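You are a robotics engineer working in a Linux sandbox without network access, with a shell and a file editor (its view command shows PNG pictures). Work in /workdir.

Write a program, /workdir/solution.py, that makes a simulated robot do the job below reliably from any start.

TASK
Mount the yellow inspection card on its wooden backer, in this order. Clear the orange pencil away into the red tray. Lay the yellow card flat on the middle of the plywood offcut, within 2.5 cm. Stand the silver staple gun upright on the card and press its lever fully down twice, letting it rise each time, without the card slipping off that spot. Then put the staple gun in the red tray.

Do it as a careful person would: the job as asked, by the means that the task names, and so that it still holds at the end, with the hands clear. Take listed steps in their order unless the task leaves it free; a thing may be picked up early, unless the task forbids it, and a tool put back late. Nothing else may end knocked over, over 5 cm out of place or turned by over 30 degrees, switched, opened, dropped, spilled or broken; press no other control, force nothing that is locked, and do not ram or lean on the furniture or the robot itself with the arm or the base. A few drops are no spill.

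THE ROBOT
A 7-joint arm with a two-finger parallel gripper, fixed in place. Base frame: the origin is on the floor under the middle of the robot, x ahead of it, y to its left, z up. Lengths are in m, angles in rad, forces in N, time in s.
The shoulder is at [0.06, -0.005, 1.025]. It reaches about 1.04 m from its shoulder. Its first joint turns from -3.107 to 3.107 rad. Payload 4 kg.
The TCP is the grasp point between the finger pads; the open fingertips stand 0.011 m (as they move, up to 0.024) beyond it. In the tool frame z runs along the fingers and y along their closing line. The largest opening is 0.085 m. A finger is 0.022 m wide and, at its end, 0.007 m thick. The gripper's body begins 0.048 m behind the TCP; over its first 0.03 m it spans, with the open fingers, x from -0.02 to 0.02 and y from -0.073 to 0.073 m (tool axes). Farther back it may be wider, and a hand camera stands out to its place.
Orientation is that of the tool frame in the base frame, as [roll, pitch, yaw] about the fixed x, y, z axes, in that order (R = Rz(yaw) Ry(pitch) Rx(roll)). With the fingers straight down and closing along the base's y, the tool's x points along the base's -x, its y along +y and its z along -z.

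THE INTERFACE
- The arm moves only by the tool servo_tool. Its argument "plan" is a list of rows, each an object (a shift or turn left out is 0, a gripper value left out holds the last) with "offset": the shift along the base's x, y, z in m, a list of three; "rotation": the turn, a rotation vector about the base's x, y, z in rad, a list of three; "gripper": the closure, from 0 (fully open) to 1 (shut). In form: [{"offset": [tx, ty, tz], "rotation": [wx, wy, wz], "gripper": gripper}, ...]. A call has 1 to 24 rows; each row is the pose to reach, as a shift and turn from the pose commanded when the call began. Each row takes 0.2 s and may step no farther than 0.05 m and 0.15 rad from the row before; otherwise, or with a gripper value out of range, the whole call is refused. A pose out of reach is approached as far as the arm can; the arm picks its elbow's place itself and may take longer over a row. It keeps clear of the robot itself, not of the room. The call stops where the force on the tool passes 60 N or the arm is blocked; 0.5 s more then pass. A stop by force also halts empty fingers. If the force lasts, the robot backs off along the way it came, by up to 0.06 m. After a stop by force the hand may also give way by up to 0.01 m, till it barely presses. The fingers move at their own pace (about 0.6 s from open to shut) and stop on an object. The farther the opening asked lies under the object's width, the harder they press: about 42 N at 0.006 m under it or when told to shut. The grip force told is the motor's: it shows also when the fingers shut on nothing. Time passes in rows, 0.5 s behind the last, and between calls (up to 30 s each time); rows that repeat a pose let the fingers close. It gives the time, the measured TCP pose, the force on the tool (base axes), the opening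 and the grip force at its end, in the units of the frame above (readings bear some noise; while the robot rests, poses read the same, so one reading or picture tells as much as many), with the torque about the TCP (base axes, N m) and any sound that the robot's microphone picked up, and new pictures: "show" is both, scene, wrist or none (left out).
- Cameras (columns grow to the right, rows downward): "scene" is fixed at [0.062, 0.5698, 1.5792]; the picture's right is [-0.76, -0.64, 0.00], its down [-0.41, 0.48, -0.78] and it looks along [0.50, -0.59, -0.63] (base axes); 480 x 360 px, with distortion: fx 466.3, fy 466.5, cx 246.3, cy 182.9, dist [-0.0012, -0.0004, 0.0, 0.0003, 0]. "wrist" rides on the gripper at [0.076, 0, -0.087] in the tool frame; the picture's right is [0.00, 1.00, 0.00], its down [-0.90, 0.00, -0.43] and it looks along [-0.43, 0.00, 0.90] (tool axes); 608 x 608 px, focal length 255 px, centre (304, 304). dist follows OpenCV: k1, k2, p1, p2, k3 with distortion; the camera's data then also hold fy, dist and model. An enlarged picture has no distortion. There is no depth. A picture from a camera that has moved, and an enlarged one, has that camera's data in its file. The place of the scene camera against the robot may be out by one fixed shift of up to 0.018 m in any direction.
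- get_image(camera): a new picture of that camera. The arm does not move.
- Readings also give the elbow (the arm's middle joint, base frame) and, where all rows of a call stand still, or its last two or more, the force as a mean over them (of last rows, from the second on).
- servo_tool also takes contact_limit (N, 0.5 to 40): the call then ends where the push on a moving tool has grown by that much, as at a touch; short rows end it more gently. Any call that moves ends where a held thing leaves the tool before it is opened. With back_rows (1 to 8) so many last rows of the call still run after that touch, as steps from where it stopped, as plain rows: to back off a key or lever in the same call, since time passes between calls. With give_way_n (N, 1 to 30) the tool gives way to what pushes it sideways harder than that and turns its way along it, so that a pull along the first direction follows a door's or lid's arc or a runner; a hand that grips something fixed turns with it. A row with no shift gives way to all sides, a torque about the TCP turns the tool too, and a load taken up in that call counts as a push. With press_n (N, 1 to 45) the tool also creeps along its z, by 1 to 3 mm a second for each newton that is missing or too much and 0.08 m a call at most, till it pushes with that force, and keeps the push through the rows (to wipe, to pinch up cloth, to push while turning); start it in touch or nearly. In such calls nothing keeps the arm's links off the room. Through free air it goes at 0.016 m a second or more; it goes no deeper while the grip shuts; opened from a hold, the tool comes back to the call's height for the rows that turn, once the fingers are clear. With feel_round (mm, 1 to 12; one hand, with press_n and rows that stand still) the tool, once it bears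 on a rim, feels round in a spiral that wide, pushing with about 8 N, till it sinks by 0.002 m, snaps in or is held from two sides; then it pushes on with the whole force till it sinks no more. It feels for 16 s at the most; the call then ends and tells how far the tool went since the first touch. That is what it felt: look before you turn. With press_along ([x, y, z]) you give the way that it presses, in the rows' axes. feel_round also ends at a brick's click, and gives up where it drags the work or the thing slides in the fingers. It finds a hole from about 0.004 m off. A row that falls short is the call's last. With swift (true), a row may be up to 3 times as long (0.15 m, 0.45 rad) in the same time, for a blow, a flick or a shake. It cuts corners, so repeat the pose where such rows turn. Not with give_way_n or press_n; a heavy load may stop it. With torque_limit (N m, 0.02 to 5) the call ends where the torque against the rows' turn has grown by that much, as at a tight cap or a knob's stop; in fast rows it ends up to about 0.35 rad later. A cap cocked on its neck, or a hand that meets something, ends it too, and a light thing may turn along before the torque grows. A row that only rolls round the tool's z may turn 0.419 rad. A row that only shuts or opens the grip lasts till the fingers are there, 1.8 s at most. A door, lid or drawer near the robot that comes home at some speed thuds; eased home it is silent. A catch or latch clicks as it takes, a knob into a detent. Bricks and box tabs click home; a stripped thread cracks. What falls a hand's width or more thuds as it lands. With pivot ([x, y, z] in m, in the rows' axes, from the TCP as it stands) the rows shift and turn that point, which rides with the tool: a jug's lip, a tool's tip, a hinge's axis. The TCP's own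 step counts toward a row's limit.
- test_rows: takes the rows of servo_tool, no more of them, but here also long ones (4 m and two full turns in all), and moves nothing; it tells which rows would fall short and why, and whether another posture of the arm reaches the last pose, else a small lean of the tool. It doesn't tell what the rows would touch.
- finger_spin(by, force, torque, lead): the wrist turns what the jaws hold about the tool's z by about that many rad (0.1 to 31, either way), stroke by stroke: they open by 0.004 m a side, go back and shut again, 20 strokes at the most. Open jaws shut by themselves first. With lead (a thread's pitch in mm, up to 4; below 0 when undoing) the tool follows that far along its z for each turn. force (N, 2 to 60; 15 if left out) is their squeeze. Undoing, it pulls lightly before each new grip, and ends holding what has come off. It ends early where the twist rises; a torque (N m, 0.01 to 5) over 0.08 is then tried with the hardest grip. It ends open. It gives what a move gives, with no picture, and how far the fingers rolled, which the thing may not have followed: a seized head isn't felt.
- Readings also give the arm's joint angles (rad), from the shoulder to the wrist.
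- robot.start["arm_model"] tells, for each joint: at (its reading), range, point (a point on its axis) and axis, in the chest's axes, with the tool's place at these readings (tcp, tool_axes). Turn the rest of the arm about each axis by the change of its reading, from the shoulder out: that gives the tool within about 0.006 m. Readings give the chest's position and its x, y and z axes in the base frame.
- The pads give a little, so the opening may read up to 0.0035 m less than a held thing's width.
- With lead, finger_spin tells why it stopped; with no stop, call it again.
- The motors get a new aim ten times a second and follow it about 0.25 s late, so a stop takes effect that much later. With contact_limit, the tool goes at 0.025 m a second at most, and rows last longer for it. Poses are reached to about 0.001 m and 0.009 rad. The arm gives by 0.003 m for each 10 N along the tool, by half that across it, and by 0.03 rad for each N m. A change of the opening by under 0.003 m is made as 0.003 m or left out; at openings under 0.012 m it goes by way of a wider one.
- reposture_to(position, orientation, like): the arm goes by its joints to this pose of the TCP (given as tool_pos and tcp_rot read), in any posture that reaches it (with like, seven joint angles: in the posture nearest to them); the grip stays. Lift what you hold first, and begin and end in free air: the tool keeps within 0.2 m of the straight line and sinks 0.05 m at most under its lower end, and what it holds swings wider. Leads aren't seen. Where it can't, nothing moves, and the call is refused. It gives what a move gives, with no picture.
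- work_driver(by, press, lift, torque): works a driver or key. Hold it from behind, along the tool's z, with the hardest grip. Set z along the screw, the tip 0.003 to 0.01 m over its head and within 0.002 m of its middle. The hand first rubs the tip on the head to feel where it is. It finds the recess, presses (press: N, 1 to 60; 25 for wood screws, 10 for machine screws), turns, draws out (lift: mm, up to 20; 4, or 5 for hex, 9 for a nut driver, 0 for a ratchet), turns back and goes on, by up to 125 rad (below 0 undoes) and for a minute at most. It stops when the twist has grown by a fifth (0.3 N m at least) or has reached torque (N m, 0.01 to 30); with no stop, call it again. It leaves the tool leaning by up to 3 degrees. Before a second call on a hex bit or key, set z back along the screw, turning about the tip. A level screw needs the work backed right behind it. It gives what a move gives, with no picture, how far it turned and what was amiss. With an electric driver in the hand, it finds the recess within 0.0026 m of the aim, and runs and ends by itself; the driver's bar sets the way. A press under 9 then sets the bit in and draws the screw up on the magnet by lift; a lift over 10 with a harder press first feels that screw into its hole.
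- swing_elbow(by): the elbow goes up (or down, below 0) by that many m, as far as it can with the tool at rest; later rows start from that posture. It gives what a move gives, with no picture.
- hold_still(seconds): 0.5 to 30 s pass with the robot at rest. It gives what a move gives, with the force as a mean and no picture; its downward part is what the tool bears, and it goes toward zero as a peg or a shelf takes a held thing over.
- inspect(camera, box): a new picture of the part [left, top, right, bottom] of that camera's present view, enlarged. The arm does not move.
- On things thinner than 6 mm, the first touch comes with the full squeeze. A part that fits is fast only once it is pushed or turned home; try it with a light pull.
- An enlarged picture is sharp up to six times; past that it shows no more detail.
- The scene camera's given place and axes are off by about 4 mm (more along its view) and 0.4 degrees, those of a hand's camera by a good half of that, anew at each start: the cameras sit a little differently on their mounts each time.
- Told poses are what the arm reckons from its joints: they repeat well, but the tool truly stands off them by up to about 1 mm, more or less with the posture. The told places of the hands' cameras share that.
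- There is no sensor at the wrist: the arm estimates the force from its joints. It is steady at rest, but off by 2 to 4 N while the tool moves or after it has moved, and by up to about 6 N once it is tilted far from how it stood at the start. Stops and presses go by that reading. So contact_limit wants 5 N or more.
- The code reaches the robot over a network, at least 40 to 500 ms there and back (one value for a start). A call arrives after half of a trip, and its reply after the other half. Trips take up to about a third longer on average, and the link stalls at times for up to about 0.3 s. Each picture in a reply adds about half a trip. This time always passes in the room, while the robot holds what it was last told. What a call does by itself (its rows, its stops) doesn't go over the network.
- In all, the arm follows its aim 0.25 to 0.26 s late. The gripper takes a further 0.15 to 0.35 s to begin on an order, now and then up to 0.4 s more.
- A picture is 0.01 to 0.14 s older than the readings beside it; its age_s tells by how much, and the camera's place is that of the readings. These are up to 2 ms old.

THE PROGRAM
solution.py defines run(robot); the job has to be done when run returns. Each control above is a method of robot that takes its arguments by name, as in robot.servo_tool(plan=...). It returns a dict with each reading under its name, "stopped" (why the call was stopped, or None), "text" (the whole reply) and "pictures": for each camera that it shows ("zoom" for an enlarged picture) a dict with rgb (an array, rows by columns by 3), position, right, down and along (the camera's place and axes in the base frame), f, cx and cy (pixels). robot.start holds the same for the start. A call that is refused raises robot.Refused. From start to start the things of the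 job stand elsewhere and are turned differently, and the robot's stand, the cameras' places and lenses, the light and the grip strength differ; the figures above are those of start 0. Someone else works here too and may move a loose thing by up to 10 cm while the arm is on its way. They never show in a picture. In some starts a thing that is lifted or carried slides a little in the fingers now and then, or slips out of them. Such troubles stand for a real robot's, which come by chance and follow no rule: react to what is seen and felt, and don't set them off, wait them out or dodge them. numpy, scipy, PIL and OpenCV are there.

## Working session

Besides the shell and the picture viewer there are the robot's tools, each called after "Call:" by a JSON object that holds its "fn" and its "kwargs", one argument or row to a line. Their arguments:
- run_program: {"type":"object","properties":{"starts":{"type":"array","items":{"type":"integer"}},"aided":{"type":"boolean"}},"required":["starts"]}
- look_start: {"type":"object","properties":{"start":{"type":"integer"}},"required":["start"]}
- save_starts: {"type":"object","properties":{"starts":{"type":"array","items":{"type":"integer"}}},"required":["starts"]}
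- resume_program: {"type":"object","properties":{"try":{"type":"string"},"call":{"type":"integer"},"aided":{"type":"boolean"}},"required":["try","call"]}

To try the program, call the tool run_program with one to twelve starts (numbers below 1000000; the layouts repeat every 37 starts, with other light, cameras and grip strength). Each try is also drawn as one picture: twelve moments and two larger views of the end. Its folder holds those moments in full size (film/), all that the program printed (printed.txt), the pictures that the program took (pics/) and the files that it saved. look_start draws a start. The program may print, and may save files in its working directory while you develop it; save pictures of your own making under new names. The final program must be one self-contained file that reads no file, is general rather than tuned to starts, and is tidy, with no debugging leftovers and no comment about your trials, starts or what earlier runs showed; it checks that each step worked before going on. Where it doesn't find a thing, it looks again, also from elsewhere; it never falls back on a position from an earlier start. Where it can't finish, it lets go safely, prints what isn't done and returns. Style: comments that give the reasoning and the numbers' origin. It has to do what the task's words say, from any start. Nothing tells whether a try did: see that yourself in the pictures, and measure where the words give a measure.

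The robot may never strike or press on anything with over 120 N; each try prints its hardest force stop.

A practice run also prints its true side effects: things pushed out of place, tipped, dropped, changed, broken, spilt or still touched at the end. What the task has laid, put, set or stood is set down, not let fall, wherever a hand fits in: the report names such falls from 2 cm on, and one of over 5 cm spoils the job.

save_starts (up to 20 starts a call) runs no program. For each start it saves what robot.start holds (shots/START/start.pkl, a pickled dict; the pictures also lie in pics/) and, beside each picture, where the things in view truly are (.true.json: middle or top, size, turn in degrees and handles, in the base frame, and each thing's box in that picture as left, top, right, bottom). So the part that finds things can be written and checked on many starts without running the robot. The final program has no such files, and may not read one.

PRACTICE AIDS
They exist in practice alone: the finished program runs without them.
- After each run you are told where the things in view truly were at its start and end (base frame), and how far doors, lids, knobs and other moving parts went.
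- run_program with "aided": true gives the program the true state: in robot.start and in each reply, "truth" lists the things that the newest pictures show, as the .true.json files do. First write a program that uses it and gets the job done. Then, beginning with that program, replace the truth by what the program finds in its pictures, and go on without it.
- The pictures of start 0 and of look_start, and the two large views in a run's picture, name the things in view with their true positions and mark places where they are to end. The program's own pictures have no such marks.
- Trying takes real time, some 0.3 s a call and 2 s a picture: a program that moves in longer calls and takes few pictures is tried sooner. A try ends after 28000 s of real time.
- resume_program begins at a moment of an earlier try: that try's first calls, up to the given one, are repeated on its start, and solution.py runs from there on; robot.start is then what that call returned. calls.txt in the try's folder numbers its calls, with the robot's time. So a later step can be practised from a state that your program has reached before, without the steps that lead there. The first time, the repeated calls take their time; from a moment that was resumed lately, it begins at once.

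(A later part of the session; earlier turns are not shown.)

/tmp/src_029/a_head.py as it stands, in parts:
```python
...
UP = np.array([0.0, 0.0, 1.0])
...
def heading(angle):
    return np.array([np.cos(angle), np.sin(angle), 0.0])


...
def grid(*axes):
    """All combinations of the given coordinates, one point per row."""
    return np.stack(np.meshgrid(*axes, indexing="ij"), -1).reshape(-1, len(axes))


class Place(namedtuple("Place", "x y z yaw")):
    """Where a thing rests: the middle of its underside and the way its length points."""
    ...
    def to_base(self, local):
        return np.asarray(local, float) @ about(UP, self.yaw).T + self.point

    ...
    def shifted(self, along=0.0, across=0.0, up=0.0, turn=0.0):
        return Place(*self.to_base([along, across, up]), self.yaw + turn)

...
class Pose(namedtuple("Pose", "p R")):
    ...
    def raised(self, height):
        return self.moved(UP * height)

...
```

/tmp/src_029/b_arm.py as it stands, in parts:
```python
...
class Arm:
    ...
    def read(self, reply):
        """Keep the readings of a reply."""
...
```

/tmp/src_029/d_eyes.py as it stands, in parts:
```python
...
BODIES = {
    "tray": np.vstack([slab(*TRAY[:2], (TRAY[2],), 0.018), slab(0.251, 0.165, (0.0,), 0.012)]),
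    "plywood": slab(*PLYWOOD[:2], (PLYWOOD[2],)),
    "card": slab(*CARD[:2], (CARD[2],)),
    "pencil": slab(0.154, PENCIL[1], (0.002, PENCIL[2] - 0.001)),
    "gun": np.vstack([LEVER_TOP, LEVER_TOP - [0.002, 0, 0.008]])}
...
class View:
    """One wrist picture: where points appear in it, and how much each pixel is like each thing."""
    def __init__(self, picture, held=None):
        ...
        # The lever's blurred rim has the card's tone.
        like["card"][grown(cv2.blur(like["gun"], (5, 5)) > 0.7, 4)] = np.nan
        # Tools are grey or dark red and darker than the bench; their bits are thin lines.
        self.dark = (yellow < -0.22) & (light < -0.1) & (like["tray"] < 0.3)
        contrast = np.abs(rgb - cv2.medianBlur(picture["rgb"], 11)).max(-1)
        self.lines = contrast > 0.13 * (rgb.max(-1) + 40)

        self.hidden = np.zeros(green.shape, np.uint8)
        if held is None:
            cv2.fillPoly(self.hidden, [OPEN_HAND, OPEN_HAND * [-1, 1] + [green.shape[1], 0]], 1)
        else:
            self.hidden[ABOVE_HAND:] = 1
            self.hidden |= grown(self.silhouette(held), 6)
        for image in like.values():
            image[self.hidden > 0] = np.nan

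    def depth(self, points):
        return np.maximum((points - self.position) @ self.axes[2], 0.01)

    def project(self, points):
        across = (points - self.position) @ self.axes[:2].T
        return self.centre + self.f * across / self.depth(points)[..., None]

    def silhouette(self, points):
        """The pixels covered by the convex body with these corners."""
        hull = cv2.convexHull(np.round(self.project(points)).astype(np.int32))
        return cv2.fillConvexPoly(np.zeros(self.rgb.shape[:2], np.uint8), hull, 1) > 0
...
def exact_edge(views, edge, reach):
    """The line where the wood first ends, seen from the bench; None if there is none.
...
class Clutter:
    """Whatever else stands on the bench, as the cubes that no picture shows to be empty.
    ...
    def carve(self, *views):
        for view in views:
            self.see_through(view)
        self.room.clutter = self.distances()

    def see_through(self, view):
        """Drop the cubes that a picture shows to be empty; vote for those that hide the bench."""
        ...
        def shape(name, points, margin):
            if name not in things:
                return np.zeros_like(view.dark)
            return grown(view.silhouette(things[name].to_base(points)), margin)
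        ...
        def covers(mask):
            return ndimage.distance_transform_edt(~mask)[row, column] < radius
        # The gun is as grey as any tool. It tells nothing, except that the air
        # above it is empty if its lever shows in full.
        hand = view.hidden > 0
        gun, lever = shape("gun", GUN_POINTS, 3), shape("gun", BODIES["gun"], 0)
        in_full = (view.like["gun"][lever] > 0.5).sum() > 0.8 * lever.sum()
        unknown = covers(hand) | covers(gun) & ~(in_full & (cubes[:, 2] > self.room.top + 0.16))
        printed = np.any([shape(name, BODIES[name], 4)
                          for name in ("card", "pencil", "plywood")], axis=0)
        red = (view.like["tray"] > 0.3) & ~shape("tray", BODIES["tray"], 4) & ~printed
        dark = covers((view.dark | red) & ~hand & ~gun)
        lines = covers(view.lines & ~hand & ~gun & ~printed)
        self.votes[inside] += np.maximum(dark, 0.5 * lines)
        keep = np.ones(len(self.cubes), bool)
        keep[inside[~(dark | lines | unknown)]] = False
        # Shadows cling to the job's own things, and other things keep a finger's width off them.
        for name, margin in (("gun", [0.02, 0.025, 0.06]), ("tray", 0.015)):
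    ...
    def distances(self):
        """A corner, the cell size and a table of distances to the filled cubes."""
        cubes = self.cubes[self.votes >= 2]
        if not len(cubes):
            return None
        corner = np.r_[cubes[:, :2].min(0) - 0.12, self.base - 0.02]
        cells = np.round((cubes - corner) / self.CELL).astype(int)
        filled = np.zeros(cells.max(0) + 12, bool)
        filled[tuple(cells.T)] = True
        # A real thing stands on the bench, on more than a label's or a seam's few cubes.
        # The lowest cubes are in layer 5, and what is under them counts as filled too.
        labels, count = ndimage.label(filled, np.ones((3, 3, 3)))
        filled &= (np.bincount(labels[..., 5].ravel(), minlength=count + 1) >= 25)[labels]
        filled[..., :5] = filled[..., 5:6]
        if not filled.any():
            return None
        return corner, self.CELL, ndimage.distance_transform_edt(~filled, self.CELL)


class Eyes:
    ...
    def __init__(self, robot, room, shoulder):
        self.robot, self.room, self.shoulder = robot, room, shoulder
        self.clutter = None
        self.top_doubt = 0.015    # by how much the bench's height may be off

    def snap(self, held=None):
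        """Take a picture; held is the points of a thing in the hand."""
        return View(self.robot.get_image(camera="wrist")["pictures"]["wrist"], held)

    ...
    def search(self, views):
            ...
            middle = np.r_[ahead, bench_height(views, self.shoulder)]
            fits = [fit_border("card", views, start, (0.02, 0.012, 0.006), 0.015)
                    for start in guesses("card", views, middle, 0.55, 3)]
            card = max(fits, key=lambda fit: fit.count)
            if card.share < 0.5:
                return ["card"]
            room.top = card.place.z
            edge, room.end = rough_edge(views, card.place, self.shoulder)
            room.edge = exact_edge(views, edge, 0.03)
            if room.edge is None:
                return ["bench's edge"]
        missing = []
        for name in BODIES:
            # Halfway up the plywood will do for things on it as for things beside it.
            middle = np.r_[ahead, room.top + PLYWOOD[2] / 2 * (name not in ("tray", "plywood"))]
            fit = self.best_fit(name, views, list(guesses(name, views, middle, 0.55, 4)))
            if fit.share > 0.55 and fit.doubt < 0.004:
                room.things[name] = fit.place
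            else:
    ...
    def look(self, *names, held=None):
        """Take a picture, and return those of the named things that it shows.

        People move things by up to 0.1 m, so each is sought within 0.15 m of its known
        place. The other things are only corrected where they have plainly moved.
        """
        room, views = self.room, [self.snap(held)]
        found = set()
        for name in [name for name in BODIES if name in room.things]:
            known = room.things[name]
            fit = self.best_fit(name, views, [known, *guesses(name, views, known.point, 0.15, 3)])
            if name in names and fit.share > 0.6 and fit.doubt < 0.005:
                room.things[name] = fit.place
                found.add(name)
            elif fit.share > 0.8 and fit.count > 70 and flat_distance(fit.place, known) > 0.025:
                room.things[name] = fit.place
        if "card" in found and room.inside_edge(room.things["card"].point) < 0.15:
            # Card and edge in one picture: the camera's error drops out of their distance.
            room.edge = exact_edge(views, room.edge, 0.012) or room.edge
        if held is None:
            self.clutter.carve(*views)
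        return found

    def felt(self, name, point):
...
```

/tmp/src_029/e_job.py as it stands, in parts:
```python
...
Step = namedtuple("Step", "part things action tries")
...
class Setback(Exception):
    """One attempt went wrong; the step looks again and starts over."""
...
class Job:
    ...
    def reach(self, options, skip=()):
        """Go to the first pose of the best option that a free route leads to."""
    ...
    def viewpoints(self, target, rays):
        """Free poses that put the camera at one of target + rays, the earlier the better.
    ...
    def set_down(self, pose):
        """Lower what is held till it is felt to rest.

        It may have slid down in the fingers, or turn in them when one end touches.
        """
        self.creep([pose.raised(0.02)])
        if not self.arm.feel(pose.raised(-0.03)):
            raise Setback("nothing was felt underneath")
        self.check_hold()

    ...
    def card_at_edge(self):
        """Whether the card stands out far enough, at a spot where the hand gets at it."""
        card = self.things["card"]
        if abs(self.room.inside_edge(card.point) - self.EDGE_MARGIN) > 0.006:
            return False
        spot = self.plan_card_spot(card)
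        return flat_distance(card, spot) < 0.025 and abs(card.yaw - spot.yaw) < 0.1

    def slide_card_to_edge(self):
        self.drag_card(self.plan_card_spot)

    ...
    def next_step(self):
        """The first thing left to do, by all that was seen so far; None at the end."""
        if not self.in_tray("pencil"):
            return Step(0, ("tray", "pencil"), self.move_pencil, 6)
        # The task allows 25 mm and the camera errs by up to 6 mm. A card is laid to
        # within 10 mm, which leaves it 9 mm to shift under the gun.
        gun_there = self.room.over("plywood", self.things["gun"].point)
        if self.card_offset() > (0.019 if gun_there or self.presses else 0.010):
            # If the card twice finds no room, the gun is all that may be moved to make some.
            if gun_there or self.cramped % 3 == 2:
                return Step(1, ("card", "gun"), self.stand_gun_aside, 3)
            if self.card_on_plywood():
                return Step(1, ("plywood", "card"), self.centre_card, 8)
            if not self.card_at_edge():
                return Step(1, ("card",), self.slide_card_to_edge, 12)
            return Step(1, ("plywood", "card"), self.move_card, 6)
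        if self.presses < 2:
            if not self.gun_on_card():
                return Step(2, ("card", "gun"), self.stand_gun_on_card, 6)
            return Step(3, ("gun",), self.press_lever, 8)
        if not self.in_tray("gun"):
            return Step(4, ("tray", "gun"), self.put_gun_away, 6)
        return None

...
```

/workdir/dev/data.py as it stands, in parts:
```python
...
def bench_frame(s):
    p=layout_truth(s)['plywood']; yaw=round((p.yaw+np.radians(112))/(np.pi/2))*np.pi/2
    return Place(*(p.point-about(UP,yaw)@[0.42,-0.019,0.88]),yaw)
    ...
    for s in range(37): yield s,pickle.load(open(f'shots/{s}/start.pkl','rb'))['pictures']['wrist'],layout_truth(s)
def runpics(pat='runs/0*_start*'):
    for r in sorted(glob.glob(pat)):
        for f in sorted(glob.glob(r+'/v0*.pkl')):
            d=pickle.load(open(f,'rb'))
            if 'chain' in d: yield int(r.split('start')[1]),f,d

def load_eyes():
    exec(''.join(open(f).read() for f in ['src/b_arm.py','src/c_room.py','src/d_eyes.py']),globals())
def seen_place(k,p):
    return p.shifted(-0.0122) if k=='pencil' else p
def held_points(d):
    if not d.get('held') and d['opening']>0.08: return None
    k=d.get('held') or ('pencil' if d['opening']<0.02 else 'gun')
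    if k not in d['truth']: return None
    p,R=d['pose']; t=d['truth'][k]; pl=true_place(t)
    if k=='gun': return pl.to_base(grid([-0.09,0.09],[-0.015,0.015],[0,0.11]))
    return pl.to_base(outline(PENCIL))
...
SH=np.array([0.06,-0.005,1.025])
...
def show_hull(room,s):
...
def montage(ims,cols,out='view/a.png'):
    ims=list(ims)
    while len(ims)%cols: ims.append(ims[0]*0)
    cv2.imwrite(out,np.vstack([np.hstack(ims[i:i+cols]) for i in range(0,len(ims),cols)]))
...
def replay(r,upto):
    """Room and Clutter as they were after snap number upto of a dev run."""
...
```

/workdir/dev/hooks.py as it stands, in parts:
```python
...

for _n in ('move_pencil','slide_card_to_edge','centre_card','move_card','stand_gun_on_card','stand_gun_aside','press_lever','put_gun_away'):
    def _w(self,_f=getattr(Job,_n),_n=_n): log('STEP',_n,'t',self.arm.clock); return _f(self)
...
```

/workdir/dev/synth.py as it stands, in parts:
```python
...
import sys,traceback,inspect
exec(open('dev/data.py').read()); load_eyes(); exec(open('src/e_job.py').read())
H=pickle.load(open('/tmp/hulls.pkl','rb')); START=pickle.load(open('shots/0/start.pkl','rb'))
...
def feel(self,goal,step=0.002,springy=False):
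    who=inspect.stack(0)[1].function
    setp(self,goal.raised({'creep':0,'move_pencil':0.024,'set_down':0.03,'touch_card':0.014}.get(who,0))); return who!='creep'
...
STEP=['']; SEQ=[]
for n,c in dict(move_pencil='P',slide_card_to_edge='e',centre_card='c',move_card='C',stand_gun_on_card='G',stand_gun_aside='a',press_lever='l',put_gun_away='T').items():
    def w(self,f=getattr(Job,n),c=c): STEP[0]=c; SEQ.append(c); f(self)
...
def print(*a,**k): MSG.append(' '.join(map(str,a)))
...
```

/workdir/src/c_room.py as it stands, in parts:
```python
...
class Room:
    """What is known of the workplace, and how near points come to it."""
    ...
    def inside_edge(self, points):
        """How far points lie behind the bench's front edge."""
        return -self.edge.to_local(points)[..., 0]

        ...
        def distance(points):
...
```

```bash
cd /workdir; python3 - <<'EOF'
import re
p='src/d_eyes.py'; s=open(p).read()
s=s.replace('''        self.top_doubt = 0.015    # by how much the bench's height may be off
''','''        self.top_doubt = 0.015    # by how much the bench's height may be off
        self.edge_sure = False    # whether two measurements have agreed on its edge
''')
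s=s.replace('''            room.edge = exact_edge(views, edge, 0.03)
            if room.edge is None:
''','''            # The drawer's handles stand out by 58 mm, so the rough edge errs outwards.
            room.edge = exact_edge(views, edge.shifted(-0.02), 0.05)
            if room.edge is None:
''')
s=s.replace('''        if "card" in found and room.inside_edge(room.things["card"].point) < 0.15:
            # Card and edge in one picture: the camera's error drops out of their distance.
            room.edge = exact_edge(views, room.edge, 0.012) or room.edge
        if held is None:
            self.clutter.carve(*views)
        return found
''','''        if held is None:
            self.clutter.carve(*views)
            # Card and edge in one picture: the camera's error drops out of their distance.
            if "card" in found and room.inside_edge(room.things["card"].point) < 0.15:
                self.measure_edge(*views)
        return found

    def measure_edge(self, view):
        """Correct the bench's edge from a picture taken close above it.

        Until it is sure, the search is wide enough to undo a mix-up with the drawer front.
        """
        room, card = self.room, self.room.things["card"].point
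        edge = exact_edge([view], room.edge, 0.012 if self.edge_sure else 0.03)
        if edge is not None:
            before, room.edge = room.inside_edge(card), edge
            self.edge_sure |= abs(room.inside_edge(card) - before) < 0.008
''')
open(p,'w').write(s)
p='src/e_job.py'; s=open(p).read()
s=s.replace('''    def slide_card_to_edge(self):
''','''    def check_edge(self):
        """Look down on the bench's edge beside the card, each time from a little elsewhere."""
        room, card = self.room, self.things["card"].point
        target = card + (room.inside_edge(card) - 0.05) * heading(room.edge.yaw)
        rays = 0.3 * UP + self.planner.random.uniform(-0.04, 0.04, (3, 3))
        self.reach(self.viewpoints(target, rays))
        self.eyes.measure_edge(self.eyes.snap())

    def slide_card_to_edge(self):
''')
s=s.replace('''            if not self.card_at_edge():
''','''            if not self.eyes.edge_sure:    # a wrong edge would send the card to the floor
                return Step(1, ("card",), self.check_edge, 6)
            if not self.card_at_edge():
''')
s=s.replace('''        if not self.arm.feel(pose.raised(-0.03)):
            raise Setback("nothing was felt underneath")''','''        if not self.arm.feel(pose.raised(-0.06)):
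            raise Setback("nothing was felt underneath")''')
open(p,'w').write(s)
EOF
sed -i "s/'move_pencil','slide_card_to_edge'/'move_pencil','check_edge','slide_card_to_edge'/" dev/hooks.py
sed -i "s/slide_card_to_edge='e'/check_edge='E',slide_card_to_edge='e'/" dev/summ3.py
cat dev/synth.py; grep -n "edge" dev/fake.py | head
```

```text
"""Kinematic dry run of the job on made-up layouts."""
import sys,traceback,inspect
exec(open('dev/data.py').read()); load_eyes(); exec(open('src/e_job.py').read())
H=pickle.load(open('/tmp/hulls.pkl','rb')); START=pickle.load(open('shots/0/start.pkl','rb'))
class Refused(Exception): pass
class Rb: start=START; Refused=Refused
def setp(arm,pose): arm.pose=Pose(np.array(pose.p),np.array(pose.R)); arm.joints=arm.posture(arm.pose); arm.stopped=None
def servo(self,shifts,rotations=None,opening=None,**o):
    R=self.pose.R if rotations is None else Rotation.from_rotvec(rotations[-1]).as_matrix()@self.pose.R
    setp(self,Pose(self.pose.p+np.array(shifts[-1]),R))
    if opening is not None: self.opening=opening
    return True
def follow(self,poses,step=0.025,opening=None,**o):
    setp(self,poses[-1])
    if opening is not None: self.opening=opening
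    return True
def feel(self,goal,step=0.002,springy=False):
    who=inspect.stack(0)[1].function
    setp(self,goal.raised({'creep':0,'move_pencil':0.024,'set_down':0.03,'touch_card':0.014}.get(who,0))); return who!='creep'
def grip(self,opening):
    f=inspect.stack(0)[1]
    self.opening={'pencil':0.014,'card':0.003,'gun':0.036}[f.frame.f_locals['name']] if f.function=='take' else opening
    setp(self,self.pose)
Arm.servo,Arm.follow,Arm.feel,Arm.grip=servo,follow,feel,grip
Eyes.look=lambda self,*names,held=None:set(names); Eyes.felt=lambda *a:None
def press(self): self.hover_over('gun',self.plan_press); self.presses+=1
Job.press_lever=press
LOG=[]
_reach=Job.reach
def reach(self,options,skip=()):
    o=_reach(self,options,skip); LOG.append((inspect.stack(0)[1].function,STEP[0],o.gap)); return o
Job.reach=reach
_route=Planner.route
def route(self,*a,**k):
    r=_route(self,*a,**k)
    if r is None: MSG.append(' '*9+'blocked'+STEP[0]+' '*16)
    else:
        goal,opening,load,skip=a
        LOG.append(('route',STEP[0],self.rate_samples(np.array([p.p for p in r]),np.array([p.R for p in r]),hand_balls(opening) if load is None else with_load(opening,load),self.room.gauge(skip)).gap))
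    return r
Planner.route=route
STEP=['']; SEQ=[]
for n,c in dict(move_pencil='P',slide_card_to_edge='e',centre_card='c',move_card='C',stand_gun_on_card='G',stand_gun_aside='a',press_lever='l',put_gun_away='T').items():
    def w(self,f=getattr(Job,n),c=c): STEP[0]=c; SEQ.append(c); f(self)
    setattr(Job,n,w)
MSG=[]; _print=print
def make(seed):
    g=np.random.default_rng(seed); rot=g.random()<0.1; real=seed>=3700
    if real: rot=seed%37 in (1,21)
    s,o0,(corner,cell,field),edge,end,top=H[0] if rot else H[g.integers(1,len(H))]
    o0=Place(*o0); o=o0 if rot else Place(g.choice([0,0,0.05]),g.choice([-0.05,0,0,0.05]),0,0)
    if real: o=bench_frame(seed)
    d=o.point-o0.point
    job=Job(Rb()); room=job.room; room.top=top; room.clutter=corner+d,cell,field
    room.edge=Place(*(np.array(edge[:3])+d),edge[3]); room.end=end; job.eyes.top_doubt=0.005
    at=lambda x,y,a,z=0:Place(*o.to_base([x,y,top+z]),o.yaw+np.radians(a))
    T=room.things; T['plywood']=at(0.42,-0.019,-112); T['pencil']=at(0.42,-0.019,-90,0.018)
    for k in ('tray','gun','card'):
        for _ in range(2000):
            if k=='tray': p=at(g.uniform(0.66 if seed>=2000 else 0.43,0.8),g.uniform(0.235,0.3),g.normal(0,9)+180*g.integers(2))
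            if k=='gun':
                p=at(g.uniform(0.56,0.65),g.uniform(-0.14,0.09),g.uniform(0,360)) if g.random()<0.85 else at(g.uniform(0.37,0.6),g.uniform(0.0,0.3),g.uniform(0,360))
            if k=='card': p=at(g.uniform(0.85,0.91) if rot else g.uniform(0.58,0.9),g.uniform(-0.165,-0.12) if g.random()<0.85 else g.uniform(-0.12,-0.07),0 if g.random()<0.8 and not 1000<=seed<2000 else g.uniform(-30,30)*(3 if 1000<=seed<2000 else 1))
            P=p.to_base(np.vstack([GUN_POINTS,outline(GUN,0.01)]) if k=='gun' else np.vstack([outline(SIZES[k],0.01),outline(SIZES[k],0.01)+SIZES[k][2]*UP]))+0.002*UP
            if room.gauge(('bench',))(P).min()>{'gun':0.01,'card':0.008,'tray':-0.012}[k] and (k!='tray' or ndimage.map_coordinates(field,((P-corner-d)/cell).T,order=1,cval=1).min()>0.004) and room.inside_edge(P).min()>-0.015: break
        T[k]=layout_truth(seed)[k]._replace(z=top) if real else p
    setp(job.arm,Pose(job.arm.shoulder+0.37*heading(0)+0.25*UP,downward(0,-0.5)))
    job.arm.opening=OPEN
    f=lambda k:"%.3f %6.3f %4.0f"%(*o.to_local(T[k].point)[:2],np.degrees(wrapped(T[k].yaw-o.yaw)))
    return job,f"o {o.x:.2f} {o.y:5.2f} card {f('card')} gun {f('gun')} tray {f('tray')}"
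def print(*a,**k): MSG.append(' '.join(map(str,a)))
if __name__=='__main__' and len(sys.argv)>1:
  for seed in eval(sys.argv[1]):
    job,txt=make(seed); LOG.clear(); SEQ.clear(); MSG.clear(); t=time.time(); res='ok'
    job.look_round=lambda n:(_ for _ in ()).throw(GiveUp('cramped')) if sum('Setback' in m for m in MSG)>5 else None
    try: job.run()
    except GiveUp as e: res='FAIL'
    except Exception as e: res='CRASH '+traceback.format_exc()[-300:]
    w=min([l for l in LOG if not (l[0]=='move_card') and l[:2] not in (('carry','P'),('hover_over','l'))]+[('','',1)],key=lambda l:l[2])
    _print(seed,res,''.join(SEQ),txt,'gap %.0f'%(w[2]*1000),w[:2],sorted(set(m[9:-16] for m in MSG)),'%.0fs'%(time.time()-t),flush=True)
```

```bash
cd /workdir; sed -i 's/Eyes.felt=lambda \*a:None/Eyes.felt=lambda *a:None/; s/job.eyes.top_doubt=0.005/job.eyes.top_doubt=0.005; job.eyes.edge_sure=True/; s/'"'set_down':0.03"'/'"'set_down':0.06"'/' dev/synth.py
ls runs/033_start5031 | head -60; python3 - <<'EOF'
import pickle
d=pickle.load(open('/workdir/runs/033_start5031/v004.pkl','rb'))
for t in d['all']: print({k:v for k,v in t.items() if k not in('box',)})
EOF
```

```text
calls.txt
film
film.png
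log.txt
pics
printed.txt
solution.py
v001.pkl
v002.pkl
v003.pkl
v004.pkl
v005.pkl
v006.pkl
v007.pkl
v008.pkl
v009.pkl
v010.pkl
v011.pkl
v012.pkl
v013.pkl
v014.pkl
v015.pkl
v016.pkl
v017.pkl
v018.pkl
v019.pkl
v020.pkl
v021.pkl
v022.pkl
v023.pkl
v024.pkl
v025.pkl
v026.pkl
v027.pkl
v028.pkl
v029.pkl
v030.pkl
v031.pkl
v032.pkl
v033.pkl
v034.pkl
{'name': 'carpenter pencil', 'centre': [0.42, -0.081, 0.902], 'size': [0.18, 0.014, 0.008], 'yaw': -90.0, 'tilt': 0, 'foot_top_z': [0.898, 0.906]}
{'name': 'punch list tray', 'top': [0.791, 0.217, 0.884], 'size': [0.236, 0.156], 'yaw': 175.0}
{'name': 'inspection placard', 'centre': [0.635, -0.194, 0.881], 'size': [0.14, 0.1, 0.003], 'yaw': 0.0, 'tilt': 0, 'foot_top_z': [0.88, 0.883]}
{'name': 'plywood offcut', 'centre': [0.42, -0.069, 0.889], 'size': [0.243, 0.08, 0.018], 'yaw': -112.0, 'tilt': 0, 'foot_top_z': [0.88, 0.898]}
{'name': 'staple gun', 'centre': [0.617, -0.039, 0.93], 'size': [0.18, 0.05, 0.1], 'yaw': -120.0, 'tilt': 0, 'foot_top_z': [0.88, 0.98], 'handles': [[0.627, -0.022, 0.949]]}
{'name': 'staple gun lever', 'centre': [0.622, -0.03, 1.003], 'handles': [[0.651, 0.022, 1.022]], 'moves': 'turns', 'axis': [-0.87, 0.49, 0.0], 'pivot': [0.583, -0.1, 0.986], 'now': -0.0, 'shut_open': [0.0, 17.0]}
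{'name': 'impact driver direction switch', 'centre': [0.744, -0.001, 1.126], 'handles': [[0.744, -0.002, 1.13]], 'moves': 'turns', 'axis': [-0.98, 0.17, 0.0], 'pivot': [0.745, 0.003, 1.117], 'now': 0.0, 'shut_open': [0.0, 50.0]}
{'name': 'cordless drill direction switch', 'centre': [0.86, -0.083, 1.126], 'handles': [[0.86, -0.084, 1.13]], 'moves': 'turns', 'axis': [-0.94, -0.34, 0.0], 'pivot': [0.858, -0.079, 1.117], 'now': -0.0, 'shut_open': [0.0, 50.0]}
{'name': 'impact driver', 'centre': [0.748, 0.02, 1.028], 'size': [0.122, 0.066, 0.179], 'yaw': 80.0, 'tilt': 180, 'foot_top_z': [0.938, 1.117], 'handles': [[0.749, 0.027, 1.008]]}
{'name': 'cordless drill', 'centre': [0.852, -0.062, 1.028], 'size': [0.124, 0.066, 0.179], 'yaw': 110.0, 'tilt': 180, 'foot_top_z': [0.938, 1.117], 'handles': [[0.85, -0.056, 1.008]]}
{'name': 'cordless drill chuck', 'centre': [0.822, 0.021, 1.088], 'moves': 'turns', 'axis': [-0.34, 0.94, 0.0], 'pivot': [0.831, -0.004, 1.088], 'now': 0.0, 'shut_open': [0.0, 360.0]}
{'name': 'impact driver chuck', 'centre': [0.759, 0.084, 1.088], 'moves': 'turns', 'axis': [0.17, 0.98, 0.0], 'pivot': [0.756, 0.067, 1.088], 'now': -0.0, 'shut_open': [0.0, 360.0]}
{'name': 'cordless drill trigger', 'centre': [0.837, -0.019, 1.029], 'handles': [[0.833, -0.009, 1.029]], 'moves': 'slides', 'axis': [0.34, -0.94, 0.0], 'now': -0.0, 'shut_open': [0.0, 0.008]}
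{'name': 'battery pack', 'centre': [0.75, 0.033, 0.909], 'size': [0.114, 0.076, 0.058], 'yaw': 80.0, 'tilt': 180, 'foot_top_z': [0.88, 0.938]}
{'name': 'battery pack', 'centre': [0.848, -0.051, 0.909], 'size': [0.114, 0.076, 0.058], 'yaw': 110.0, 'tilt': 180, 'foot_top_z': [0.88, 0.938]}
{'name': 'battery pack release button', 'centre': [0.828, 0.006, 0.921], 'handles': [[0.826, 0.01, 0.914]], 'moves': 'turns', 'axis': [-0.94, -0.34, 0.0], 'pivot': [0.828, 0.004, 0.934], 'now': -0.0, 'shut_open': [0.0, 14.0]}
```

```bash
cd /workdir; cat > dev/t_bit.py <<'EOF'
exec(open('dev/data.py').read()); load_eyes()
r=sys.argv[1]; s=int(r.split('start')[1]); o=bench_frame(s)
bit=Place(*o.to_base([0.748,0.07,1.088]),o.yaw+np.radians(80))
P=bit.to_base(grid(np.arange(0.07,0.146,0.005),[0],[0]))
D=[pickle.load(open(f,'rb')) for f in sorted(glob.glob(r+'/v0*.pkl'))]
ims=[]
for i,d in enumerate(D):
    if d['held_points'] is not None or d['opening']<0.08: continue
    v=View(d['pic']); px=v.project(P); c=np.int32(px.mean(0))
    if (px<0).any() or (px>607).any(): continue
    rad=np.minimum(0.7*0.01*v.f/v.depth(P),7); col,row=np.round(px).astype(int).T
    cov=lambda m:''.join('#' if x else '.' for x in ndimage.distance_transform_edt(~m)[row,col]<rad)
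    print(i+1,'dark',cov(v.dark),'lines',cov(v.lines),'hid',cov(v.hidden>0),'depth %.2f'%v.depth(P).mean())
    im=d['pic']['rgb'][...,::-1].copy(); m=im.copy(); m[v.lines]=(0,255,0); m[v.dark]=(255,0,0)
    for p in px[[0,-1]]: cv2.circle(m,tuple(np.int32(np.round(p))),1,(255,0,255),-1)
    f=lambda a:cv2.resize(np.pad(a,((40,40),(40,40),(0,0)))[c[1]:c[1]+80,c[0]:c[0]+80],None,fx=2.5,fy=2.5,interpolation=cv2.INTER_NEAREST)
    t=np.hstack([f(im),f(m)]); cv2.putText(t,str(i+1),(3,15),0,0.5,(255,255,255),1); ims.append(t)
montage(ims[:15],3)
EOF
python3 dev/t_bit.py runs/033_start5031
```

```text
2 dark ###########..... lines ################ hid ................ depth 0.32
3 dark #######......... lines ##.############# hid ................ depth 0.31
4 dark ##############.. lines ......########## hid ................ depth 0.40
5 dark #######..######. lines ################ hid ................ depth 0.34
6 dark ###########.#### lines ##.############# hid ................ depth 0.25
7 dark ################ lines #..############# hid ................ depth 0.18
11 dark ########....#### lines ...###.....##### hid ##.............. depth 0.10
23 dark ##############.. lines ..........###### hid ################ depth 0.23
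25 dark #############... lines ..........###### hid ################ depth 0.23
27 dark #######.######## lines #..############# hid ................ depth 0.16
29 dark ################ lines ..............## hid ################ depth 0.36
31 dark ################ lines #..############# hid #............... depth 0.16
32 dark ################ lines #..############# hid ................ depth 0.19
33 dark ################ lines #..############# hid ................ depth 0.15
```

View /workdir/view/a.png

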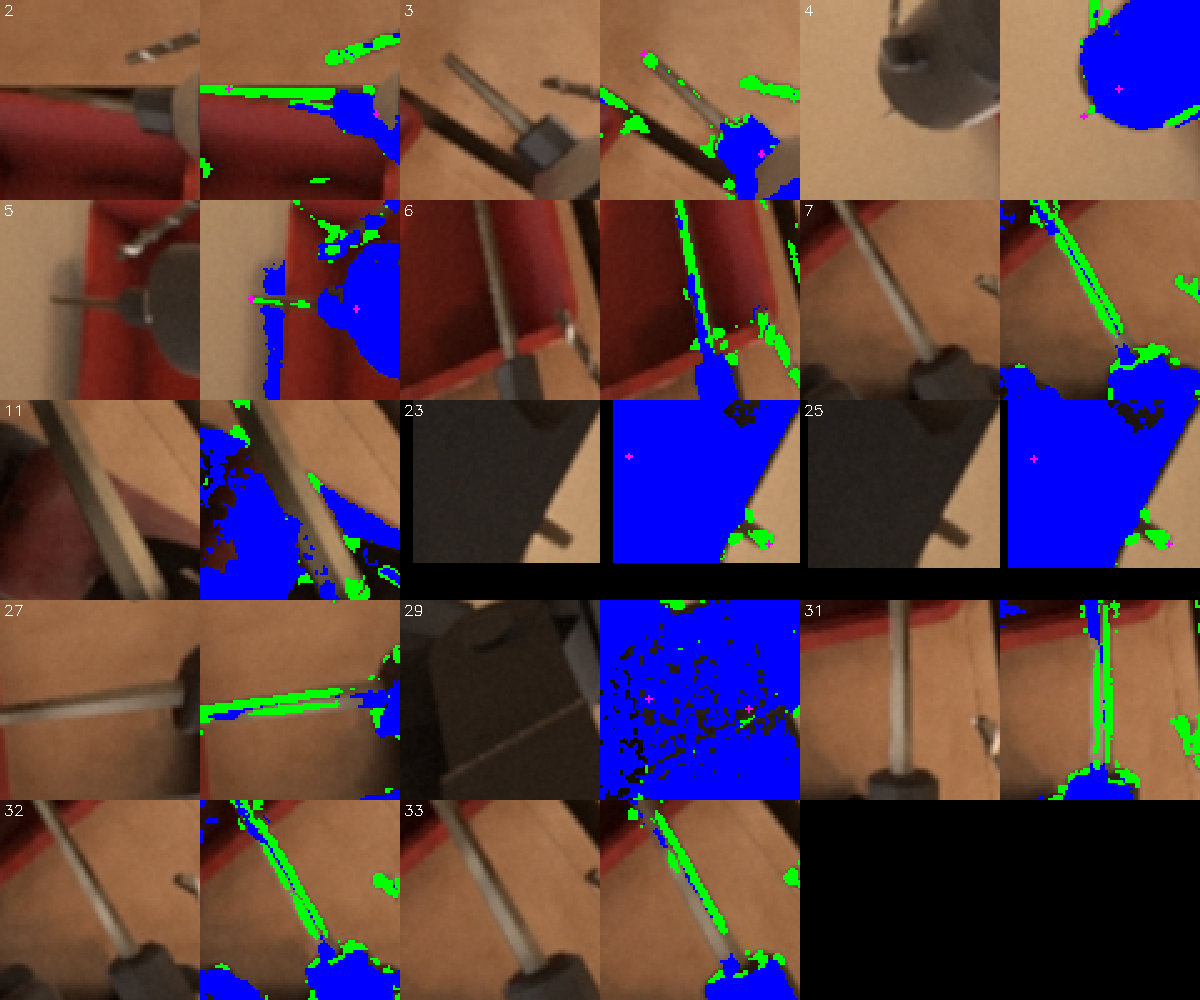

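```bash
cd /workdir; cat > dev/t_bit2.py <<'EOF'
exec(open('dev/data.py').read())
SRC=''.join(open(f).read() for f in ['src/b_arm.py','src/c_room.py','src/d_eyes.py'])
SRC=SRC.replace("        printed = np.any(","        unknown |= view.depth(cubes) < self.near\n        printed = np.any(")
exec(SRC)
from multiprocessing import Pool
NEAR=(0,0.15,0.2)
def one(r):
    s=int(r.split('start')[1]); o=bench_frame(s)
    P=np.vstack([Place(*o.to_base([x,y,1.088]),o.yaw+np.radians(a)).to_base(grid([0.1,0.12,0.14]+e,[0],[0])) for x,y,a,e in((0.748,0.07,80,[]),(0.852,-0.012,110,[0.16]))])
    D=[pickle.load(open(f,'rb')) for f in sorted(glob.glob(r+'/v0*.pkl'))]
    if len(D)<12 or 'edge' not in D[3] or D[3]['edge'] is None: return r,None
    room=Room()
    def state(d): room.top,room.edge,room.end=d['top'],Place(*d['edge']),d['end']; room.things.clear(); room.things.update({k:Place(*p) for k,p in d['things'].items()})
    state(D[3]); C=[Clutter(room,SH) for n in NEAR]; out=[]
    for c,n in zip(C,NEAR): c.near=n
    for i,d in enumerate(D[:-1]):
        if i>=3: state(D[i+1]); room.things.update({k:Place(*p) for k,p in d['things'].items() if k not in room.things})
        if d['held_points'] is None and d['opening']>0.08:
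            v=View(d['pic'])
            for c in C: c.see_through(v)
        if i in (6,len(D)-3):
            row=[]
            for c in C:
                corner,cell,field=c.distances(); row.append((ndimage.map_coordinates(field,((P-corner)/cell).T,order=1,cval=1),(field==0).sum()))
            out.append(row)
    return r,out
if __name__=='__main__':
    cv2.setNumThreads(1)
    runs=[r for r in sorted(glob.glob('runs/0*_start*')) if int(r[5:8]) in (26,27,28,29,33)]
    with Pool(2) as pool:
        for r,out in pool.imap(one,runs):
            if out: print(r[5:],' | '.join('%2.0f %2.0f %5d'%(d[:3].max()*1000,d[3:].max()*1000,n) for row in (out[0][:1],out[1]) for d,n in row),flush=True)
EOF
time OMP_NUM_THREADS=1 python3 dev/t_bit2.py
```

```text
026_start317  4  1  9411 |  4  1  7469 |  4  1  7782 |  4  1  8170
026_start320  4  3  7284 |  4  3  6906 |  4  3  6938 |  4  3  7189
026_start321  8  3  6857 |  8  3  6502 |  8  3  6546 |  8  3  6784
026_start322  1  0  9286 |  1  0  8667 |  1  0  8705 |  1  0  8876
026_start323  7  1  7093 |  7  1  6932 |  7  1  6944 |  7  1  7015
026_start324  4  3  7023 |  4  3  6543 |  4  3  6552 |  4  3  6673
026_start325  4  4  7454 |  7  4  5796 |  4  4  5911 |  4  3  6450
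026_start326 12  2  7555 | 12  2  6862 |  3  2  6925 |  3  2  7199
026_start327  3  3  8092 |  7  3  6718 |  3  3  6790 |  3  3  7021
026_start328 10  4  6609 | 10  4  5856 | 10  4  5881 | 10  4  6126
026_start329 35  2  7317 | 35  2  6486 | 35  2  6499 | 35  2  6671
026_start330  5  1  7401 |  5  1  6225 |  5  1  6272 |  3  1  6600
027_start398  2  3  8176 |  2  3  6707 |  2  3  6789 |  2  3  6976
027_start400  7  2  8364 |  7  2  7205 |  4  2  7258 |  4  2  7628
027_start401  6  3  7148 | 45  3  6096 |  6  3  6154 |  6  3  6383
027_start402 43  3  7355 | 43  3  6750 | 43  3  6763 |  7  3  7011
027_start403  4  4  7990 |  4  4  6307 |  4  4  6321 |  4  4  6482
028_start379  4  3  9867 |  7  3  7672 |  4  3  7744 |  4  3  7891
028_start398  2  3  8015 |  2  3  6982 |  2  3  6988 |  2  3  7113
028_start412  5  0  6545 |  5  0  5806 |  5  0  5845 |  5  0  6035
028_start421  4  2  8447 |  6  2  7144 |  6  2  7156 |  6  2  7218
029_start445  1  0  8986 |  4  0  6741 |  4  0  6887 |  1  0  7502
029_start447  7  3  6978 |  7  3  6872 |  7  3  6889 |  7  3  7034
029_start449  4  3  7219 |  4  3  5661 |  4  3  5695 |  4  3  5888
029_start452  3  4  6457 |  3  4  6328 |  3  4  6334 |  3  4  6512
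029_start453  4  5  8824 |  4  5  7223 |  4  5  7341 |  4  5  7823
029_start458  5  3  7996 |  5  3  7223 |  5  3  7233 |  4  3  7355
029_start459  8  3  8239 |  8  3  7413 |  8  3  7421 |  8  3 10155
029_start460  3  2  7383 |  4  2  6575 |  4  2  6600 |  3  2  6870
029_start465  2  3  9237 |  2  3  7821 |  2  3  7901 |  2  3  8349
029_start473  7  3  6881 |  8  3  5987 |  8  3  6013 |  3  1  6449
029_start478  5  3  6947 | 24  3  6003 | 24  3  6035 |  5  3  6297
029_start480  4  3  6748 |  6  5  5676 |  4  4  5722 |  4  2  5952
033_start5024  6  3  7639 |  6  4  6164 |  6  3  6211 |  6  3  6499
033_start5031  5  2  5815 | 33  2  5051 |  5  2  5076 |  5  1  5244
real	3m13.649s
user	6m12.228s
sys	0m1.888s
```

```bash
cd /workdir; for r in 026_start329 027_start402 029_start478; do echo $r; python3 dev/t_bit.py runs/$r; cp view/a.png view/$r.png; done; python3 - <<'EOF'
import cv2,numpy as np
ims=[cv2.imread(f'/workdir/view/{r}.png')[:400] for r in ('026_start329','027_start402','029_start478')]
cv2.imwrite('/workdir/view/a.png',np.vstack(ims))
EOF
```

```text
026_start329
1 dark ######.......... lines ################ hid ................ depth 0.32
2 dark ######.......### lines #######....##### hid ................ depth 0.32
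4 dark ###############. lines ################ hid ................ depth 0.38
5 dark #########....... lines ################ hid ................ depth 0.36
6 dark #####........... lines ##.############# hid ................ depth 0.24
027_start402
1 dark ###########..... lines ################ hid ................ depth 0.31
2 dark ######....####.# lines ######.######### hid ................ depth 0.32
4 dark ################ lines ##...........### hid ................ depth 0.38
5 dark ##########...... lines ################ hid ................ depth 0.34
6 dark #########....... lines ################ hid ................ depth 0.25
7 dark ##############.. lines #############.## hid ................ depth 0.17
24 dark ################ lines ######....#..... hid ################ depth 0.21
27 dark ################ lines ................ hid ################ depth 0.29
32 dark #########.#..... lines ###############. hid ................ depth 0.17
37 dark ###########..... lines ###############. hid ................ depth 0.17
029_start478
1 dark ######.......... lines ################ hid ................ depth 0.31
2 dark #######....###.. lines ################ hid ................ depth 0.32
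4 dark ################ lines ###########..... hid ................ depth 0.38
5 dark ################ lines ################ hid ................ depth 0.34
6 dark ######.......... lines ################ hid ................ depth 0.25
7 dark #####........... lines ################ hid ................ depth 0.17
19 dark ################ lines ...##.#####..... hid ...############# depth 0.20
27 dark ######.......... lines ##.###########.# hid ................ depth 0.16
32 dark ######.......... lines ################ hid ................ depth 0.16
```

View /workdir/view/a.png

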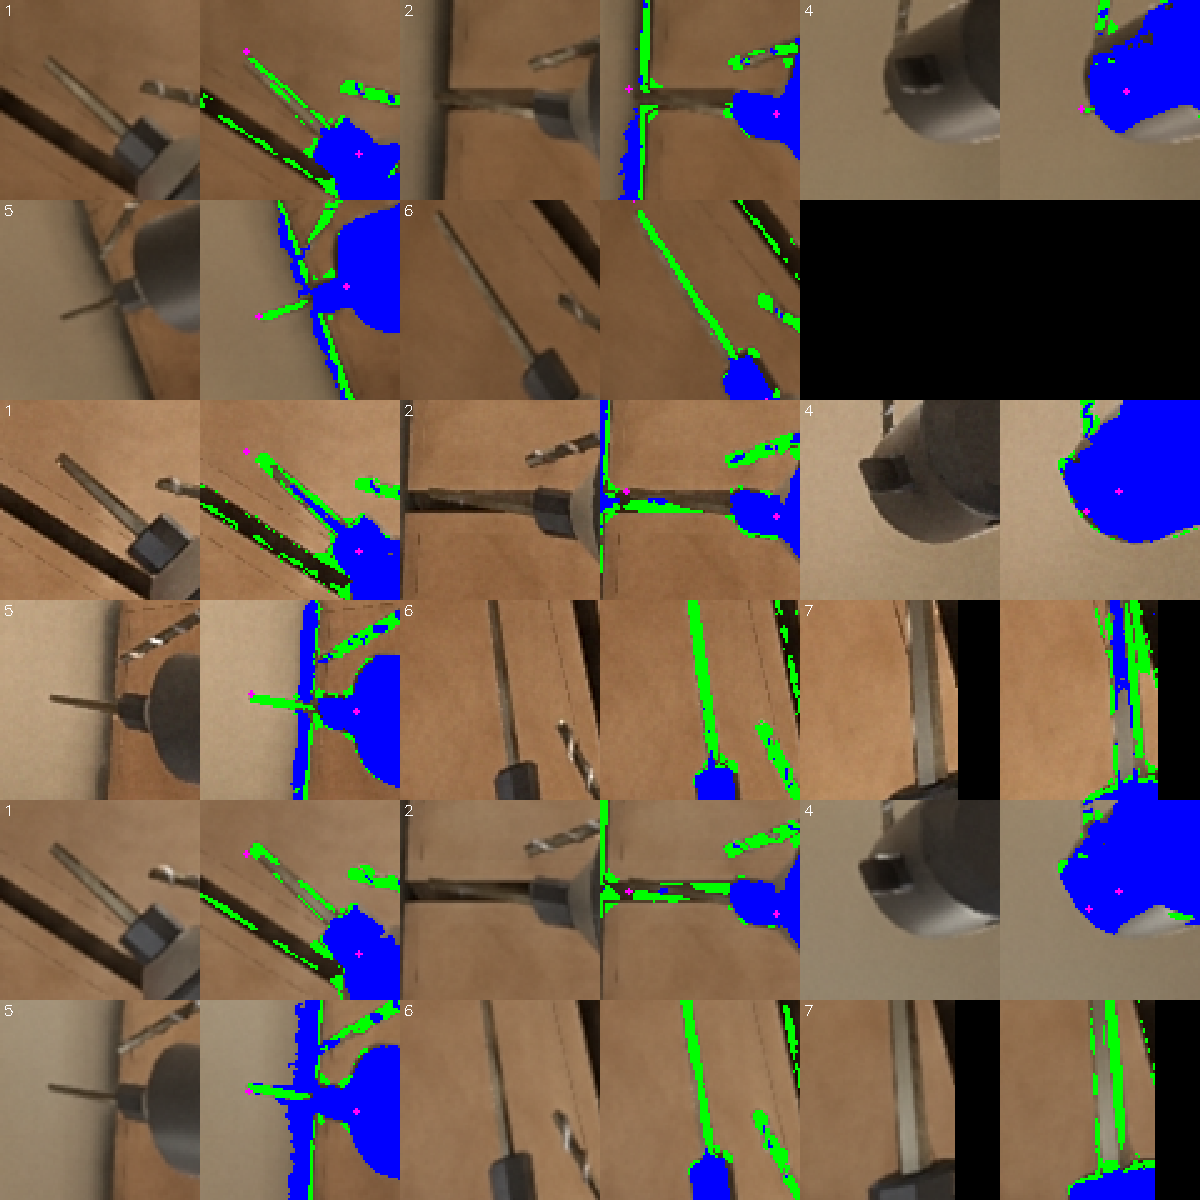

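```bash
cd /workdir; python3 - <<'EOF'
s=open('dev/t_bit2.py').read()
s=s.replace("exec(SRC)",'''SRC=SRC.replace("ndimage.label(filled, np.ones((3, 3, 3)))","ndimage.label(ndimage.maximum_filter(filled, self.br), np.ones((3, 3, 3))); labels*=filled")
exec(SRC)''')
s=s.replace("NEAR=(0,0.15,0.2)","NEAR=(0,0.2)")
s=s.replace("""            for c in C:
                corner""","""            for c,br in ((C[0],1),(C[1],1),(C[1],2),(C[1],3)):
                c.br=br; corner""")
s=s.replace("for row in (out[0][:1],out[1])","for row in (out[1],)")
s=s.replace("(26,27,28,29,33)","(24,25,26,27,28,29,33)")
open('dev/t_bit3.py','w').write(s)
EOF
time OMP_NUM_THREADS=1 python3 dev/t_bit3.py
```

```text
024_start296  3  0  7092 |  3  0  7282 |  3  0  7381 |  3  0  7413
024_start297  4  1  7313 |  3  1  8188 |  3  1  8193 |  3  1  8257
024_start298  5  2  7170 |  5  2  7268 |  5  2  7322 |  5  2  7382
024_start299  2  2  6513 |  2  2  6683 |  2  2  6697 |  2  2  6737
024_start300  4  4  6702 |  4  4  6743 |  4  4  6744 |  4  4  6781
024_start301  5  3  7302 |  5  3  7633 |  5  3  7695 |  5  3  7699
024_start302  3  1  7976 |  2  1  8238 |  2  1  8275 |  2  1  8329
024_start303  4  2  8396 |  4  2  8521 |  4  2  8536 |  4  2  8898
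024_start304  4  3  6593 |  4  3  6875 |  4  3  6942 |  4  3  6975
024_start305  6  4  6129 |  3  4  6478 |  3  4  6483 |  3  4  6539
024_start306  7  4  6889 |  7  4  7116 |  7  4  7175 |  7  4  7284
024_start307  3  1  5980 |  3  1  6381 |  3  1  6524 |  3  1  6700
025_start308  5  1  8330 |  5  1  8720 |  5  1  8827 |  5  1  8901
025_start309  9  4  6596 |  9  4  6809 |  9  4  6829 |  9  4  6829
025_start310  5  4  7456 |  4  4  7595 |  4  4  7602 |  4  4  7661
025_start311  9 10  7419 |  7  8  7660 |  7  8  7709 |  7  8  7709
025_start312  2  2  6765 |  2  2  7058 |  2  2  7332 |  2  2  7396
025_start313  2  0  8996 |  2  0  9181 |  2  0  9367 |  2  0  9440
025_start314  6  1  7334 |  6  1  7509 |  6  1  7513 |  6  1  7627
025_start315  7  2  6180 |  7  2  6416 |  7  2  6418 |  7  2  6436
025_start316  6  5  6648 |  6  5  6892 |  6  5  6938 |  6  5  6951
025_start317  5  1  8247 |  5  1  8954 |  5  1  8986 |  5  1  9065
025_start318  5  2  6629 |  5  2  6894 |  5  2  6923 |  5  2  7029
025_start319  8  2  6289 |  5  2  6450 |  5  2  6512 |  5  2  6512
026_start317  4  1  7469 |  4  1  8170 |  4  1  8247 |  4  1  8301
026_start320  4  3  6906 |  4  3  7189 |  4  3  7216 |  4  3  7216
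026_start321  8  3  6502 |  8  3  6784 |  8  3  6814 |  8  3  6892
026_start322  1  0  8667 |  1  0  8876 |  1  0  8889 |  1  0  9075
026_start323  7  1  6932 |  7  1  7015 |  7  1  7312 |  7  1  7312
026_start324  4  3  6543 |  4  3  6673 |  4  3  6768 |  4  3  6848
026_start325  7  4  5796 |  4  3  6450 |  4  3  6530 |  4  3  6565
026_start326 12  2  6862 |  3  2  7199 |  3  2  7234 |  3  2  7313
026_start327  7  3  6718 |  3  3  7021 |  3  3  7108 |  3  3  7157
026_start328 10  4  5856 | 10  4  6126 | 10  4  6127 | 10  4  6135
026_start329 35  2  6486 | 35  2  6671 |  8  2  6730 |  8  2  6736
026_start330  5  1  6225 |  3  1  6600 |  3  1  6616 |  3  1  6617
027_start398  2  3  6707 |  2  3  6976 |  2  3  7010 |  2  3  7157
027_start400  7  2  7205 |  4  2  7628 |  4  2  7650 |  4  2  7729
027_start401 45  3  6096 |  6  3  6383 |  6  3  6399 |  6  3  6399
027_start402 43  3  6750 |  7  3  7011 |  7  3  7042 |  7  3  7151
027_start403  4  4  6307 |  4  4  6482 |  4  4  6519 |  4  4  6835
028_start379  7  3  7672 |  4  3  7891 |  4  3  8000 |  4  3  8035
028_start398  2  3  6982 |  2  3  7113 |  2  3  7271 |  2  3  7443
028_start412  5  0  5806 |  5  0  6035 |  5  0  6527 |  5  0  6636
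028_start421  6  2  7144 |  6  2  7218 |  6  2  7225 |  6  2  7316
029_start445  4  0  6741 |  1  0  7502 |  1  0  7553 |  1  0  7575
029_start447  7  3  6872 |  7  3  7034 |  7  3  7076 |  7  3  7112
029_start449  4  3  5661 |  4  3  5888 |  4  3  5913 |  4  3  5929
029_start452  3  4  6328 |  3  4  6512 |  3  4  6535 |  3  4  6583
029_start453  4  5  7223 |  4  5  7823 |  4  5  7899 |  4  5  8033
029_start458  5  3  7223 |  4  3  7355 |  4  3  7458 |  4  3  7496
029_start459  8  3  7413 |  8  3 10155 |  8  3 10234 |  8  3 10278
029_start460  4  2  6575 |  3  2  6870 |  3  2  6887 |  3  2  6887
029_start465  2  3  7821 |  2  3  8349 |  2  3  8448 |  2  3  9221
029_start473  8  3  5987 |  3  1  6449 |  3  1  6457 |  3  1  6464
029_start478 24  3  6003 |  5  3  6297 |  5  3  6321 |  5  3  6362
029_start480  6  5  5676 |  4  2  5952 |  4  2  6019 |  4  2  6038
033_start5024  6  4  6164 |  6  3  6499 |  6  3  6824 |  6  3  6909
033_start5031 33  2  5051 |  5  1  5244 |  5  1  5259 |  5  1  5259
real	3m45.429s
user	7m19.739s
sys	0m1.889s
```

```bash
cd /workdir; cp src/d_eyes.py /tmp/d_eyes_before_near.py; python3 - <<'EOF'
p='src/d_eyes.py'; s=open(p).read()
s=s.replace('''        printed = np.any([shape(name, BODIES[name], 4)
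''','''        unknown |= view.depth(cubes) < 0.2    # nearer, a 6 mm bit is too wide to show as a line
        printed = np.any([shape(name, BODIES[name], 4)
''')
s=s.replace('''        labels, count = ndimage.label(filled, np.ones((3, 3, 3)))
''','''        # A gap of one cube is bridged, as a thin part may vanish before a seam.
        labels, count = ndimage.label(ndimage.maximum_filter(filled, 2), np.ones((3, 3, 3)))
        labels *= filled
''')
open(p,'w').write(s)
EOF
cat > /tmp/t.py <<'EOF'
exec(open('dev/data.py').read())
ims=[]
for f in ('/tmp/d_eyes_before_near.py','src/d_eyes.py'):
    exec(''.join(open(x).read() for x in ['src/b_arm.py','src/c_room.py',f]))
    for r,n in (('runs/029_start459',9),('runs/029_start445',9),('runs/026_start317',20),('runs/033_start5031',30)):
        room,c,D=replay(r,n); ims.append(show_hull(room,int(r.split('start')[1])))
montage(ims,4)
EOF
python3 /tmp/t.py
```

```text
(no output)
```

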